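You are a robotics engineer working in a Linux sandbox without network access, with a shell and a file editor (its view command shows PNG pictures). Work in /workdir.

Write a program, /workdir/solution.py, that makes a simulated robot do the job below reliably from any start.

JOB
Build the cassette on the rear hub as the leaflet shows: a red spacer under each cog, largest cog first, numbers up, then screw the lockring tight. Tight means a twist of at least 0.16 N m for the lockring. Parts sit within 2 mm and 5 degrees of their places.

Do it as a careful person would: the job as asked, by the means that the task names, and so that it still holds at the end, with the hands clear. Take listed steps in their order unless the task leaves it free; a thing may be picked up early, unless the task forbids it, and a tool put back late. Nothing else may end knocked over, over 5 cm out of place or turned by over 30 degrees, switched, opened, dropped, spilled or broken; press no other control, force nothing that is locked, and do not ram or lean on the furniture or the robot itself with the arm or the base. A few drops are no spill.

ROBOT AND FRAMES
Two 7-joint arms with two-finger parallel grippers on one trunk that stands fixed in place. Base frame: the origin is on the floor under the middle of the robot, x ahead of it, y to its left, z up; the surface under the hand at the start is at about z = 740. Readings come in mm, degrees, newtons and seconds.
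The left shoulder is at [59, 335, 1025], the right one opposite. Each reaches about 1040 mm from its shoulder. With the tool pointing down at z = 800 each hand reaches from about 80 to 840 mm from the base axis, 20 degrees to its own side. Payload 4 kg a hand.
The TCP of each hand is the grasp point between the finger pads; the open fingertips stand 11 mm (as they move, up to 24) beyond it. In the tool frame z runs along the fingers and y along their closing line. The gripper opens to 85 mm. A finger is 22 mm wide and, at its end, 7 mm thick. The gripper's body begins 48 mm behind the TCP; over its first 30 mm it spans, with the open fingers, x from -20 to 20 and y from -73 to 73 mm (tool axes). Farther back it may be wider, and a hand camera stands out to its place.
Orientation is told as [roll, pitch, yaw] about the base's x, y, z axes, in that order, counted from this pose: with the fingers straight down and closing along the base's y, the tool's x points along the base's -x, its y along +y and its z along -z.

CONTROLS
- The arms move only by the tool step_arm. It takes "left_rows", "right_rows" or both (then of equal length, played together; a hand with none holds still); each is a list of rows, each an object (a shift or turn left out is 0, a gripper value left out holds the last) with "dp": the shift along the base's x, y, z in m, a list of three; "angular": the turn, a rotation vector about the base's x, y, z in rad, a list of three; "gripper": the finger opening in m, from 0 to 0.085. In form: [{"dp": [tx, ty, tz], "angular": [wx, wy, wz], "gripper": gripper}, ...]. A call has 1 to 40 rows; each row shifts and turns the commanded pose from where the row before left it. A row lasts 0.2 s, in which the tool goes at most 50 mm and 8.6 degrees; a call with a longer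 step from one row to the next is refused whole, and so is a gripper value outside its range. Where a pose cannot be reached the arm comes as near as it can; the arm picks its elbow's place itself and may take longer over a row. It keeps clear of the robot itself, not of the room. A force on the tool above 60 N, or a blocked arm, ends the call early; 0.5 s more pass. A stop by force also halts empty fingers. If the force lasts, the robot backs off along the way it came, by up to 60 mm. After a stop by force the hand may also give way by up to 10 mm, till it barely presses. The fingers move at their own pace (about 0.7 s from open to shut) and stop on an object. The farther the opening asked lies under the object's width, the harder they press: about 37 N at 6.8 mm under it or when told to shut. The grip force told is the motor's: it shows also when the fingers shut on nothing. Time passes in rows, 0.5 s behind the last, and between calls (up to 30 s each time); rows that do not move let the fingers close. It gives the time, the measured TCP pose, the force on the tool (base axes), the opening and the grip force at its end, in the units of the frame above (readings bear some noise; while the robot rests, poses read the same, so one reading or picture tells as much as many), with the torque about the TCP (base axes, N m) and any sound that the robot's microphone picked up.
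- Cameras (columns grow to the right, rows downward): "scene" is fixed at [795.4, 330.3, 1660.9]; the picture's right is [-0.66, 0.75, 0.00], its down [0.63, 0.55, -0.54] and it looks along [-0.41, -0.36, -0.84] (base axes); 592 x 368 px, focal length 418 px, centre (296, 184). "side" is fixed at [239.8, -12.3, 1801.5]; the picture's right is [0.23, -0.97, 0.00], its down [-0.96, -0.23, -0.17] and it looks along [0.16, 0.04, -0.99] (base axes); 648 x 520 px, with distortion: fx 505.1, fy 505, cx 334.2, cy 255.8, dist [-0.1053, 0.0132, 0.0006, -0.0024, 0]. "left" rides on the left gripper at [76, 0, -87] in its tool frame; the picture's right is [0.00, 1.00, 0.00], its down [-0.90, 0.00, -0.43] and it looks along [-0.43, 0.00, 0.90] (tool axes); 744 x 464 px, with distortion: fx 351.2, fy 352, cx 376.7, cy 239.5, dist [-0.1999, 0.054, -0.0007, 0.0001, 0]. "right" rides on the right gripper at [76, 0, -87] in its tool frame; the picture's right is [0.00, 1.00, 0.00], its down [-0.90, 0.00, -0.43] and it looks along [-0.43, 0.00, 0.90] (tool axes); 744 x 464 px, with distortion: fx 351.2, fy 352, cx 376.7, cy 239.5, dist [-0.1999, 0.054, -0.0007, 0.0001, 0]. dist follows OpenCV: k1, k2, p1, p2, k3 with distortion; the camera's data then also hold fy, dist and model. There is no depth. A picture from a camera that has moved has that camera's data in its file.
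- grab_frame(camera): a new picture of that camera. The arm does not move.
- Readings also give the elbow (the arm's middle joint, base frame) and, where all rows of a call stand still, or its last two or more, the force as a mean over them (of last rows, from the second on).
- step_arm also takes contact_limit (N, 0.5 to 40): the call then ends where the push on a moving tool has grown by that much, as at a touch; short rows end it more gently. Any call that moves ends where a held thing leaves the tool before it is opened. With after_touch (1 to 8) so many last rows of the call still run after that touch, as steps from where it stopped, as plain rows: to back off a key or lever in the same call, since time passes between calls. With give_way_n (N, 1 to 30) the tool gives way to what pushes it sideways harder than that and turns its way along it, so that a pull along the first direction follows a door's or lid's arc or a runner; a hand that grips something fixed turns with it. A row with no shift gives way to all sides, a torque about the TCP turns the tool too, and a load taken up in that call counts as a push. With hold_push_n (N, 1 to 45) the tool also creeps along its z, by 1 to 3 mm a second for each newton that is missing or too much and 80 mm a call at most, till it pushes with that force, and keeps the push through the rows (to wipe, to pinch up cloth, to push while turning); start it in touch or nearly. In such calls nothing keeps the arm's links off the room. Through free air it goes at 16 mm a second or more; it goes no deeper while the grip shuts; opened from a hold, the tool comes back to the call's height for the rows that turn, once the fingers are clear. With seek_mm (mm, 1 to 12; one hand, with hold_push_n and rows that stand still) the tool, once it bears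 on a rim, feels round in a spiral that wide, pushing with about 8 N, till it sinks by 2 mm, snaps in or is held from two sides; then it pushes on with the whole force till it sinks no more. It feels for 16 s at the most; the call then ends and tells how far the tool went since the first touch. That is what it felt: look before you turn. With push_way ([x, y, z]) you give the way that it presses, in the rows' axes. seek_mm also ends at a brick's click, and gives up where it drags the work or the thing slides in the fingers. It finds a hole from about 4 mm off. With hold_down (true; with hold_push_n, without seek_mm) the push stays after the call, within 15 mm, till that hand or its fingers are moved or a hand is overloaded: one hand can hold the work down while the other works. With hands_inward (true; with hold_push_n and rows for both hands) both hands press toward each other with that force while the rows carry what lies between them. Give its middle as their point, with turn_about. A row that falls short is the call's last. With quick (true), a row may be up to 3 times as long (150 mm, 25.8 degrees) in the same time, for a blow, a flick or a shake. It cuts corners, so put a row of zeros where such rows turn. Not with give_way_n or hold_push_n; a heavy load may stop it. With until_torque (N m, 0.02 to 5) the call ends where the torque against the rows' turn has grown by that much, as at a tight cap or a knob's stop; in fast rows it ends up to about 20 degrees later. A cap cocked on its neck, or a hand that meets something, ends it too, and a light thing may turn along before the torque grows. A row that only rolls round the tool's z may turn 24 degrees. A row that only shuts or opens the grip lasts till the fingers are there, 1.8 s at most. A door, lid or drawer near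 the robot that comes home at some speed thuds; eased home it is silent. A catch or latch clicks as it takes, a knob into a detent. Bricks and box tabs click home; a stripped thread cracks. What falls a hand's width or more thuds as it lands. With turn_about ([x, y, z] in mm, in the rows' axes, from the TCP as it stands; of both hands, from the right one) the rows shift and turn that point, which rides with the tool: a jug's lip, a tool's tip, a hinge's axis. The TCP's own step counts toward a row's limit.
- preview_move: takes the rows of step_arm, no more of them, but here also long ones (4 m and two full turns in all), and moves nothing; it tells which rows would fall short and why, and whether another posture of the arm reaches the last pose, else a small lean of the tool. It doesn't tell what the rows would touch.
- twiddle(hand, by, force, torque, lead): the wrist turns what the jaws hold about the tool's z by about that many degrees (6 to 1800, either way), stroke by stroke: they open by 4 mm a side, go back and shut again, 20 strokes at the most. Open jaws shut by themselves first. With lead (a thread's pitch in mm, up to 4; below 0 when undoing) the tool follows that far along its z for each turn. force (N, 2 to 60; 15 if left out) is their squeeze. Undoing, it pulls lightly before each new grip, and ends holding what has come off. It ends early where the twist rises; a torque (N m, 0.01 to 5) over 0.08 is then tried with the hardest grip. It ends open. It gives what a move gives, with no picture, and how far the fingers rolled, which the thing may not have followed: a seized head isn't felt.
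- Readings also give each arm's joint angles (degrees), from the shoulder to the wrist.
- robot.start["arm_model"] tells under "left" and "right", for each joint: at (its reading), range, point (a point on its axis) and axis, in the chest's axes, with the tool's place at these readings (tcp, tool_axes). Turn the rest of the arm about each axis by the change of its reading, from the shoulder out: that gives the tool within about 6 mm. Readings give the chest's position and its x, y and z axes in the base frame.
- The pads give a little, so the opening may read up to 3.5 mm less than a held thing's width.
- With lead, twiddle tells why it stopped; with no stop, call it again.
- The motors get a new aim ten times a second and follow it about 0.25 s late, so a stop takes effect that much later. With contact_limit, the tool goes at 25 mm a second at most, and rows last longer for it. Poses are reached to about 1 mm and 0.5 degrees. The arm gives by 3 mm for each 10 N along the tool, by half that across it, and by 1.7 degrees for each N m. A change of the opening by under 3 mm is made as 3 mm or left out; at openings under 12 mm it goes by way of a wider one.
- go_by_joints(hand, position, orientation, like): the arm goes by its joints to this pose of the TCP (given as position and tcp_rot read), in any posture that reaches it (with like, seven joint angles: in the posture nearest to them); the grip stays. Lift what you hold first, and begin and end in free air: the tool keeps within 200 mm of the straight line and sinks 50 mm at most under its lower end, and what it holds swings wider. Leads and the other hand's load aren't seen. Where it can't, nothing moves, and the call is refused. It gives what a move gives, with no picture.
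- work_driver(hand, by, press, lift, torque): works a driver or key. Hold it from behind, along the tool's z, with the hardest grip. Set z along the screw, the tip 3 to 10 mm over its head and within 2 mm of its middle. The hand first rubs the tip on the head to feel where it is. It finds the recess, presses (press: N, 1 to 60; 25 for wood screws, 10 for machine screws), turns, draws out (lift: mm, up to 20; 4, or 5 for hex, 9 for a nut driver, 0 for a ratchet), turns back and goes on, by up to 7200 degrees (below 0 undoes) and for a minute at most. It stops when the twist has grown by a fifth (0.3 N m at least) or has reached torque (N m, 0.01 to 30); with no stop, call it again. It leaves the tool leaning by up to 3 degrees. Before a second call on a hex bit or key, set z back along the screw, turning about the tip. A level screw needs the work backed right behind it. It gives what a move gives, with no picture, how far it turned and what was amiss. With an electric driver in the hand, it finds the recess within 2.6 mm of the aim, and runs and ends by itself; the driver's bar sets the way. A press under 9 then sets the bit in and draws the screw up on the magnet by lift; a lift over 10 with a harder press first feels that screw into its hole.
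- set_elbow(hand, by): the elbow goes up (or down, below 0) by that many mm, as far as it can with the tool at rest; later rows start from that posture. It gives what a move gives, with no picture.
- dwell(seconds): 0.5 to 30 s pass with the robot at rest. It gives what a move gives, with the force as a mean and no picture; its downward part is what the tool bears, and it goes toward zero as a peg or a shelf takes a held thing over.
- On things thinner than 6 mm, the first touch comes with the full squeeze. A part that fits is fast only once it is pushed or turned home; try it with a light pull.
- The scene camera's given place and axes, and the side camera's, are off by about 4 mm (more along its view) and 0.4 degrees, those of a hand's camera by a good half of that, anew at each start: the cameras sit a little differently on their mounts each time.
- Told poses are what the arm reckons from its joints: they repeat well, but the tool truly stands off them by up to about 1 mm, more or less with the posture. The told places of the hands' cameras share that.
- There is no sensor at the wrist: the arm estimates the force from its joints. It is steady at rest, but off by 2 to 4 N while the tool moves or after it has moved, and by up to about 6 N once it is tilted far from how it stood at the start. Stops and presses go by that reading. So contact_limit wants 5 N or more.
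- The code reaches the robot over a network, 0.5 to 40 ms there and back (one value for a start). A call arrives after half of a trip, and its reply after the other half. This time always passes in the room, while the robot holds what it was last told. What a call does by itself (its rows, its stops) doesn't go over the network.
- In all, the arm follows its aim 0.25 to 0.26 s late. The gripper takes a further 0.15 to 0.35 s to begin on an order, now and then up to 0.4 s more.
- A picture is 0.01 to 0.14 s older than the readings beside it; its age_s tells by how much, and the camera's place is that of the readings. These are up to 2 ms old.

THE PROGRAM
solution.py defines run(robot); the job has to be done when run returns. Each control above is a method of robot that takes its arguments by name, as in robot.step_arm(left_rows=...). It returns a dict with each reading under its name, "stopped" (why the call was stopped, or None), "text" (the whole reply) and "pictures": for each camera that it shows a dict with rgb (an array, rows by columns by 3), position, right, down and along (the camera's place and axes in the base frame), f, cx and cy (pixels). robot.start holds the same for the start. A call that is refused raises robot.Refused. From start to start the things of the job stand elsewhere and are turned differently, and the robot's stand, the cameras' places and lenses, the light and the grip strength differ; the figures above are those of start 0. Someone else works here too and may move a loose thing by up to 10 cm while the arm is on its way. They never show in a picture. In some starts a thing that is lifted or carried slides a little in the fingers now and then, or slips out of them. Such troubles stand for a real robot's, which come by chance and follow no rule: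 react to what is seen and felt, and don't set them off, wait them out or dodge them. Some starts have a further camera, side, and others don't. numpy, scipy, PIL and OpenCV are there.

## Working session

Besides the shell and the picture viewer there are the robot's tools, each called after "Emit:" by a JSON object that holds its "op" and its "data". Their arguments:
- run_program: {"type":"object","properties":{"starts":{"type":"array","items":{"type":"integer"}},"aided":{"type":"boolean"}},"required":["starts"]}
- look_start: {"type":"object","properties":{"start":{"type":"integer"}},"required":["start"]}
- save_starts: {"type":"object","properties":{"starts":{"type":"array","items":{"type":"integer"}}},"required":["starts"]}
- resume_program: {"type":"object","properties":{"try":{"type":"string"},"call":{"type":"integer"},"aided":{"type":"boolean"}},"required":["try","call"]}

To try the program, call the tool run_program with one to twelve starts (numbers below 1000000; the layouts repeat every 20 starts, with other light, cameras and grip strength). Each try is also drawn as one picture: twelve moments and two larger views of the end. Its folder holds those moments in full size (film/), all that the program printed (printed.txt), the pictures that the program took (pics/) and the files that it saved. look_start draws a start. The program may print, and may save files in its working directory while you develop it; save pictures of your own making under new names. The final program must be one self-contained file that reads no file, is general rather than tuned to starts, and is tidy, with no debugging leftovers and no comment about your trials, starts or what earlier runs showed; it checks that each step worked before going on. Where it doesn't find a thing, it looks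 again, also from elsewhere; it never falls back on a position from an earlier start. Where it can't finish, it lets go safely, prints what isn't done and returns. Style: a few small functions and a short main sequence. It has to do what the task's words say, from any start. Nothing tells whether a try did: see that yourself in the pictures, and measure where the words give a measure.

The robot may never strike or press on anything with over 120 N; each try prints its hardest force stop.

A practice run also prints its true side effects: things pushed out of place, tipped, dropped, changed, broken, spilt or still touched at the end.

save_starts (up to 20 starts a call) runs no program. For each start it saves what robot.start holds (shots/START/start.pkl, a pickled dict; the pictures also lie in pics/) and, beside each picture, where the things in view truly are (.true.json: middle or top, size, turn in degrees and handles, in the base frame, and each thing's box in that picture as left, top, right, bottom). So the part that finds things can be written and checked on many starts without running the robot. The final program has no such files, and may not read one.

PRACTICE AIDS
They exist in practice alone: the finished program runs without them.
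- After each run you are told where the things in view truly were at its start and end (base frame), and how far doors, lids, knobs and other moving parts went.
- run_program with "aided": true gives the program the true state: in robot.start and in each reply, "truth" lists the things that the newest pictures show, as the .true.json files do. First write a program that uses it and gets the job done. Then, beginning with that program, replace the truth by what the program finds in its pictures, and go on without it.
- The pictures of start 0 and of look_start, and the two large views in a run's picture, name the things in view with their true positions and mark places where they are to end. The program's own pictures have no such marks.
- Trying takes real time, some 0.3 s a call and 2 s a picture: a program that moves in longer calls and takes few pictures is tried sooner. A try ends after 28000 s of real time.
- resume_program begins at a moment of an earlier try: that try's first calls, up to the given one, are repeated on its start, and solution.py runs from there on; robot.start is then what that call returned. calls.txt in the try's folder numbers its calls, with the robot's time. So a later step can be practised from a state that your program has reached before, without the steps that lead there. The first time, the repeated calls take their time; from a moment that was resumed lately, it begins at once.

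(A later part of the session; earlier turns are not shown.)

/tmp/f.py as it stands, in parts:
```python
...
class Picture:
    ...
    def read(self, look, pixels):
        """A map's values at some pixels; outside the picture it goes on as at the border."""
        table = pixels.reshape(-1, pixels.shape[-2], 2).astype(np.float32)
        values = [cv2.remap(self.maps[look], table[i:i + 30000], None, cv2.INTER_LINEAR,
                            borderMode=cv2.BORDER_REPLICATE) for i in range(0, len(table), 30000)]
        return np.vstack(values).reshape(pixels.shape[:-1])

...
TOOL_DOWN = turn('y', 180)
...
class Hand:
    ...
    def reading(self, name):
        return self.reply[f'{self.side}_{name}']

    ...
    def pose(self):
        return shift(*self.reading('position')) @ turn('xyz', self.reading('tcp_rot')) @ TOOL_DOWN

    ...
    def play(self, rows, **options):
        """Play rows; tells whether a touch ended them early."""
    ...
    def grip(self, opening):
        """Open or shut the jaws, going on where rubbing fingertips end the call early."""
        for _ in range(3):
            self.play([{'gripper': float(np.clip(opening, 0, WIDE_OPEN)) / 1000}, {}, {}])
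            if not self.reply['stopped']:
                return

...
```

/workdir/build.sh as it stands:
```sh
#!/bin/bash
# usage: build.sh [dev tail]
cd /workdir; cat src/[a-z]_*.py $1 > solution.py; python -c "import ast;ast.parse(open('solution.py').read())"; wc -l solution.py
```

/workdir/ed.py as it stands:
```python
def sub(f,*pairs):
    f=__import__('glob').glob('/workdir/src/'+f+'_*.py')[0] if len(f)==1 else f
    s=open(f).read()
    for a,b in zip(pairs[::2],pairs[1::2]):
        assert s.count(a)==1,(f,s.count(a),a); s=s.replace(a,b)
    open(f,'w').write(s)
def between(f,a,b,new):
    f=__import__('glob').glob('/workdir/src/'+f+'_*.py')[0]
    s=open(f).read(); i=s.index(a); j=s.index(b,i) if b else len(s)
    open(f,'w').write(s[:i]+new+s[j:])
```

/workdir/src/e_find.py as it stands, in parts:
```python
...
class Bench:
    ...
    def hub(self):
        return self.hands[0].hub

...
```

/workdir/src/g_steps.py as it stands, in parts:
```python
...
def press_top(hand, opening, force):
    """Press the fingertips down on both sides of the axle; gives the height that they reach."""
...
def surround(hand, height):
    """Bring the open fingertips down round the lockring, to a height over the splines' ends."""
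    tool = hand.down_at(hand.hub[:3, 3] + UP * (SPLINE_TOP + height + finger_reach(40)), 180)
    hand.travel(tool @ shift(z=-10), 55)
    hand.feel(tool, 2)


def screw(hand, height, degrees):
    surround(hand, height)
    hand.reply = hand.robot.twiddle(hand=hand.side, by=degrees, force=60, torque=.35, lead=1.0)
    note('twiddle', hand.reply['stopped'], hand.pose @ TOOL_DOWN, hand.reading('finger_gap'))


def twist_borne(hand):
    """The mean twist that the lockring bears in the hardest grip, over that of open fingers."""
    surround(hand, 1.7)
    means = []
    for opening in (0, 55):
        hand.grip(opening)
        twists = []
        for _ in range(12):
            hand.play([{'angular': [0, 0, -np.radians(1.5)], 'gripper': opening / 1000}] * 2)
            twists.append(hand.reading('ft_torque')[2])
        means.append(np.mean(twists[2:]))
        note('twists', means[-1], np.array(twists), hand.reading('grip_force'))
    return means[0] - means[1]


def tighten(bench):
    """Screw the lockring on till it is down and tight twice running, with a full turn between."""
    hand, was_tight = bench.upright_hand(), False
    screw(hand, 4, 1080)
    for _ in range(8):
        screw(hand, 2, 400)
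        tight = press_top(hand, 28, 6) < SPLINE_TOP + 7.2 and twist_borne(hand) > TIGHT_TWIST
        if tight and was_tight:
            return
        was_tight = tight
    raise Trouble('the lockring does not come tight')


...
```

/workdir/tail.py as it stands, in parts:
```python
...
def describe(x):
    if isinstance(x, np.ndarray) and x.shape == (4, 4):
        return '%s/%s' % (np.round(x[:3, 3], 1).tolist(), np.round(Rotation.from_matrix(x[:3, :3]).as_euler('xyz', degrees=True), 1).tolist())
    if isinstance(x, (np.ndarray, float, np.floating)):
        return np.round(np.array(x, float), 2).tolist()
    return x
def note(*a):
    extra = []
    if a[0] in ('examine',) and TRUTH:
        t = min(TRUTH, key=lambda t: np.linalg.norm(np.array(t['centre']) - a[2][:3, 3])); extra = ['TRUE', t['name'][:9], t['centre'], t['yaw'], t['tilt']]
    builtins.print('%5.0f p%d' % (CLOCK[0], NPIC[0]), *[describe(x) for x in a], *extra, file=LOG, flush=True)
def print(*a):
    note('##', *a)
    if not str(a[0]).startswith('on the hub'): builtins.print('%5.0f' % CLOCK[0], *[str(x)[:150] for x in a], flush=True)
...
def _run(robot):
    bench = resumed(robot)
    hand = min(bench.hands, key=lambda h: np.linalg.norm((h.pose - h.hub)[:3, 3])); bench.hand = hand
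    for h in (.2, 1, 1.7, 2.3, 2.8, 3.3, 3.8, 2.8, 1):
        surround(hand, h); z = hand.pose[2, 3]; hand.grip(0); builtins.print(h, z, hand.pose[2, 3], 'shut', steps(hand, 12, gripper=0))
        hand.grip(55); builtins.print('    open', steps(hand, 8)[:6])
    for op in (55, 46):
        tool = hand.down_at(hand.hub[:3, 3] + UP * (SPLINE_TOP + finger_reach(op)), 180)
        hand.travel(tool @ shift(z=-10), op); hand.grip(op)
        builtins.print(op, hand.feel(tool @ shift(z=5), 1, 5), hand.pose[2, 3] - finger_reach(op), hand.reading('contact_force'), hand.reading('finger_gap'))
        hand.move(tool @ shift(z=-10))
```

Emit:
{"op": "resume_program", "data": {"try": "064_start1709", "call": 600}}

```text
start 1709: the program ran to its end; ended at 1234 s after 244 calls; force stops 0; side effects: none; picture: runs/066_start1709/film.png
truly, at the start (base frame, mm): cassette spacer middle [374.0, 207.0, 755.0], turned -90.0 degrees; twenty-one-tooth cog middle [570.0, 186.0, 761.0], turned -90.0 degrees; cassette spacer middle [374.0, 138.0, 755.0], turned -90.0 degrees; nineteen-tooth cog middle [635.0, 90.0, 761.0], turned -90.0 degrees; cassette spacer middle [374.0, 69.0, 755.0], turned -90.0 degrees; seventeen-tooth cog middle [635.0, -88.0, 761.0], turned -90.0 degrees; cassette spacer middle [374.0, 0.0, 755.0], turned -90.0 degrees; sixteen-tooth cog middle [568.0, -190.0, 761.0], turned -90.0 degrees; cassette spacer middle [374.0, -69.0, 755.0], turned -90.0 degrees; fifteen-tooth cog middle [457.0, 198.0, 761.0], turned -84.0 degrees; cassette spacer middle [374.0, -138.0, 755.0], turned -90.0 degrees; fourteen-tooth cog middle [462.0, 103.0, 761.0], turned -90.0 degrees; cassette spacer middle [374.0, -207.0, 755.0], turned -90.0 degrees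; thirteen-tooth cog middle [462.0, -103.0, 761.0], turned -90.0 degrees; cassette spacer middle [442.0, 0.0, 755.0], turned -90.0 degrees; twelve-tooth cog middle [458.0, -198.0, 761.0], turned -90.0 degrees
truly, at the end (base frame, mm): twenty-one-tooth cog middle [525.0, 0.0, 856.0], turned -90.0 degrees; nineteen-tooth cog middle [525.0, 0.0, 860.0], turned -90.0 degrees; seventeen-tooth cog middle [525.0, 0.0, 864.0], turned -90.0 degrees; cassette spacer middle [525.0, 0.0, 884.0], turned -91.0 degrees; sixteen-tooth cog middle [525.0, 0.0, 869.0], turned -91.0 degrees; fifteen-tooth cog middle [525.0, 0.0, 873.0], turned -90.0 degrees; fourteen-tooth cog middle [525.0, 0.0, 878.0], turned -89.0 degrees; thirteen-tooth cog middle [525.0, 0.0, 882.0], turned -90.0 degrees; twelve-tooth cog middle [525.0, 0.0, 887.0], turned -90.0 degrees; lockring middle [525.0, 0.0, 889.0], turned -98.0 degrees; locknut middle [435.0, 385.0, 752.0], turned -90.0 degrees; sprocket driver middle [510.0, 358.0, 757.0], turned -90.0 degrees; snap ring middle [435.0, 310.0, 755.0], turned -90.0 degrees; planet gear middle [372.0, 402.0, 753.0], turned -90.0 degrees; knurled cone middle [435.0, 448.0, 752.0], turned -90.0 degrees; pawl middle [372.0, 348.0, 750.0], turned -90.0 degrees
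0.2 909.7 910.1 shut 0.21 [0.36, 0.34, 0.22, 0.15, 0.25, 0.24, 0.23, 0.2, 0.17, 0.18, 0.18, 0.23] F [1.3, -1.5, -0.2] gap 39.6-40.0 grip 22 [525.5, 0.2, 910.1]/[-0.2, -0.0, -179.7] 
    open 0.02 [
1 911.7 911.8 shut 0.25 [0.44, 0.28, 0.19, 0.25, 0.32, 0.3, 0.21, 0.17, 0.22, 0.24, 0.32, 0.29] F [0.9, -0.8, 0.5] gap 39.6-40.0 grip 21 [525.0, 0.0, 911.6]/[-0.1, 0.2, 179.9] 
    open 0.02 [
1.7 911.1 911.2 shut 0.28 [0.32, 0.28, 0.27, 0.27, 0.31, 0.32, 0.28, 0.25, 0.27, 0.31, 0.28, 0.25] F [2.1, 0.0, -1.4] gap 39.6-40.0 grip 21 [525.8, 0.0, 911.0]/[-0.2, -0.3, -179.7] 
    open -0.05 
2.3 912.5 912.4 shut 0.27 [0.29, 0.27, 0.23, 0.29, 0.35, 0.33, 0.15, 0.26, 0.29, 0.25, 0.3, 0.25] F [1.6, 0.1, 0.1] gap 39.6-40.0 grip 22 [524.6, -0.1, 912.2]/[-0.4, -0.1, -179.5] 
    open -0.02 
2.8 913.0 913.1 shut 0.28 [0.28, 0.25, 0.21, 0.21, 0.25, 0.3, 0.34, 0.35, 0.34, 0.24, 0.28, 0.29] F [1.6, -0.7, 0.2] gap 39.6-40.0 grip 21 [525.3, 0.2, 912.7]/[0.2, -0.1, 179.9] 
    open -0.03 
3.3 913.3 913.2 shut 0.17 [0.34, 0.16, 0.22, 0.1, 0.17, 0.2, 0.21, 0.12, 0.1, 0.15, 0.19, 0.24] F [2.8, -0.5, 0.4] gap 39.6-40.0 grip 21 [525.8, 0.1, 913.3]/[-0.2, 0.0, 180.0] 
    open 0.11 [
3.8 914.4 914.7 shut 0.05 [0.28, 0.0, -0.05, -0.02, 0.06, 0.06, 0.08, 0.04, 0.08, 0.07, 0.08, 0.06] F [1.2, 0.6, 0.0] gap 0.0-39.6 grip 17 [525.2, -0.5, 918.2]/[0.0, -0.3, 179.8] 
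    open -0.03 
2.8 913.5 913.5 shut 0.22 [0.34, 0.3, 0.26, 0.19, 0.29, 0.26, 0.2, 0.18, 0.12, 0.17, 0.29, 0.25] F [1.9, 0.0, -0.1] gap 39.6-40.0 grip 21 [525.5, 0.0, 913.3]/[-0.2, 0.1, 179.9] 
    open 0.09 [
1 911.0 911.1 shut 0.29 [0.42, 0.41, 0.38, 0.37, 0.41, 0.36, 0.32, 0.25, 0.21, 0.17, 0.23, 0.15] F [1.6, -1.0, 1.1] gap 39.6-40.0 grip 21 [526.0, 0.2, 911.2]/[0.0, -0.1, -179.8] 
    open -0.15 
55 False 884.2825232247075 [0.8, 0.7, 1.2] 55.4
46 True 887.9548370170646 [0.4, 0.5, 0.4] 45.7
sim 1234 s, real 305 s, 0 pictures {'step_arm': 282}
```

```bash
cd /workdir && cat > e.py <<'EOF'
from ed import *
between('g', 'def twist_borne(hand):', 'def tighten(bench):', '''def twist_borne(hand):
    """The twist that the lockring bears in the hardest grip.

    The torque reading drifts, so turns with shut and with open fingers are compared by turns.
    """
    surround(hand, .7)
    twists = []
    for opening in (0, 50) * 7:
        hand.grip(opening)
        hand.play([{'angular': [0, 0, -np.radians(1.5)], 'gripper': opening / 1000}] * 3)
        twists.append(hand.reading('ft_torque')[2])
    note('twists', np.median(np.subtract(twists[::2], twists[1::2])), np.mean(twists[::2]) - np.mean(twists[1::2]), np.subtract(twists[::2], twists[1::2]), hand.pose[:3, 3])
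    return np.mean(twists[::2]) - np.mean(twists[1::2])


''')
sub('g', 'screw(hand, 2, 400)', 'screw(hand, 1.3, 400)')
s=open('x9.py').read()
s=s[:s.index("    for h in (.2")]+'''    for z in (895.3, 894.3, 895.3, 894.8, 895.8):
        hand.hub[2, 3] = z; builtins.print(z, round(twist_borne(hand), 3), describe(hand.pose @ TOOL_DOWN), CLOCK[0]); press_top(hand, 28, 6)
'''
open('x9.py','w').write(s)
EOF
python e.py; cat dev.py x9.py > tail.py; ./build.sh tail.py
```

```text
1226 solution.py
```

Emit:
{"op": "resume_program", "data": {"try": "064_start1709", "call": 600}}

```text
start 1709: the program ran to its end; ended at 1265 s after 186 calls; force stops 0; side effects: none; picture: runs/067_start1709/film.png
truly, at the start (base frame, mm): cassette spacer middle [374.0, 207.0, 755.0], turned -90.0 degrees; twenty-one-tooth cog middle [570.0, 186.0, 761.0], turned -90.0 degrees; cassette spacer middle [374.0, 138.0, 755.0], turned -90.0 degrees; nineteen-tooth cog middle [635.0, 90.0, 761.0], turned -90.0 degrees; cassette spacer middle [374.0, 69.0, 755.0], turned -90.0 degrees; seventeen-tooth cog middle [635.0, -88.0, 761.0], turned -90.0 degrees; cassette spacer middle [374.0, 0.0, 755.0], turned -90.0 degrees; sixteen-tooth cog middle [568.0, -190.0, 761.0], turned -90.0 degrees; cassette spacer middle [374.0, -69.0, 755.0], turned -90.0 degrees; fifteen-tooth cog middle [457.0, 198.0, 761.0], turned -84.0 degrees; cassette spacer middle [374.0, -138.0, 755.0], turned -90.0 degrees; fourteen-tooth cog middle [462.0, 103.0, 761.0], turned -90.0 degrees; cassette spacer middle [374.0, -207.0, 755.0], turned -90.0 degrees; thirteen-tooth cog middle [462.0, -103.0, 761.0], turned -90.0 degrees; cassette spacer middle [442.0, 0.0, 755.0], turned -90.0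 degrees; twelve-tooth cog middle [458.0, -198.0, 761.0], turned -90.0 degrees
truly, at the end (base frame, mm): twenty-one-tooth cog middle [525.0, 0.0, 856.0], turned -90.0 degrees; nineteen-tooth cog middle [525.0, 0.0, 860.0], turned -90.0 degrees; seventeen-tooth cog middle [525.0, 0.0, 864.0], turned -90.0 degrees; cassette spacer middle [525.0, 0.0, 884.0], turned -91.0 degrees; sixteen-tooth cog middle [525.0, 0.0, 869.0], turned -91.0 degrees; fifteen-tooth cog middle [525.0, 0.0, 873.0], turned -90.0 degrees; fourteen-tooth cog middle [525.0, 0.0, 878.0], turned -89.0 degrees; thirteen-tooth cog middle [525.0, 0.0, 882.0], turned -90.0 degrees; twelve-tooth cog middle [525.0, 0.0, 887.0], turned -90.0 degrees; lockring middle [525.0, 0.0, 889.0], turned -98.0 degrees; locknut middle [435.0, 385.0, 752.0], turned -90.0 degrees; sprocket driver middle [510.0, 358.0, 757.0], turned -90.0 degrees; snap ring middle [435.0, 310.0, 755.0], turned -90.0 degrees; planet gear middle [372.0, 402.0, 753.0], turned -90.0 degrees; knurled cone middle [435.0, 448.0, 752.0], turned -90.0 degrees; pawl middle [372.0, 348.0, 750.0], turned -90.0 degrees
895.3 0.234 [525.4, -0.3, 911.9]/[-0.4, 0.1, 153.0] 1014.0
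894.3 0.25 [525.6, -0.1, 910.4]/[-0.1, 0.1, 152.8] 1073.5
895.3 0.241 [525.2, 0.0, 912.1]/[0.2, -0.2, 152.4] 1133.0
894.8 0.257 [525.8, 0.6, 912.3]/[0.1, -0.0, 152.9] 1192.0
895.8 0.247 [524.8, -0.2, 912.9]/[0.0, 0.2, 152.8] 1250.9
sim 1265 s, real 159 s, 0 pictures {'step_arm': 137}
```

```bash
cd /workdir && grep twists runs/067*/log.txt
```

```text
 1014 p0 twists 0.23 0.23 [0.37, 0.17, 0.18, 0.29, 0.15, 0.23, 0.25] [525.4, -0.3, 911.9]
 1074 p0 twists 0.21 0.25 [0.21, 0.16, 0.21, 0.34, 0.13, 0.4, 0.3] [525.6, -0.1, 910.4]
 1133 p0 twists 0.24 0.24 [0.4, 0.22, 0.25, 0.17, 0.15, 0.24, 0.26] [525.2, 0.0, 912.1]
 1192 p0 twists 0.22 0.26 [0.41, 0.19, 0.22, 0.21, 0.07, 0.34, 0.36] [525.8, 0.6, 912.3]
 1251 p0 twists 0.27 0.25 [0.29, 0.27, 0.25, 0.29, 0.18, 0.3, 0.15] [524.8, -0.2, 912.9]
```

```bash
cd /workdir && sed -i 's/so turns with shut and with open fingers are compared by turns\./so it is taken with shut and with open fingers alternately./' src/g_steps.py && ./build.sh dev.py
```

```text
1210 solution.py
```

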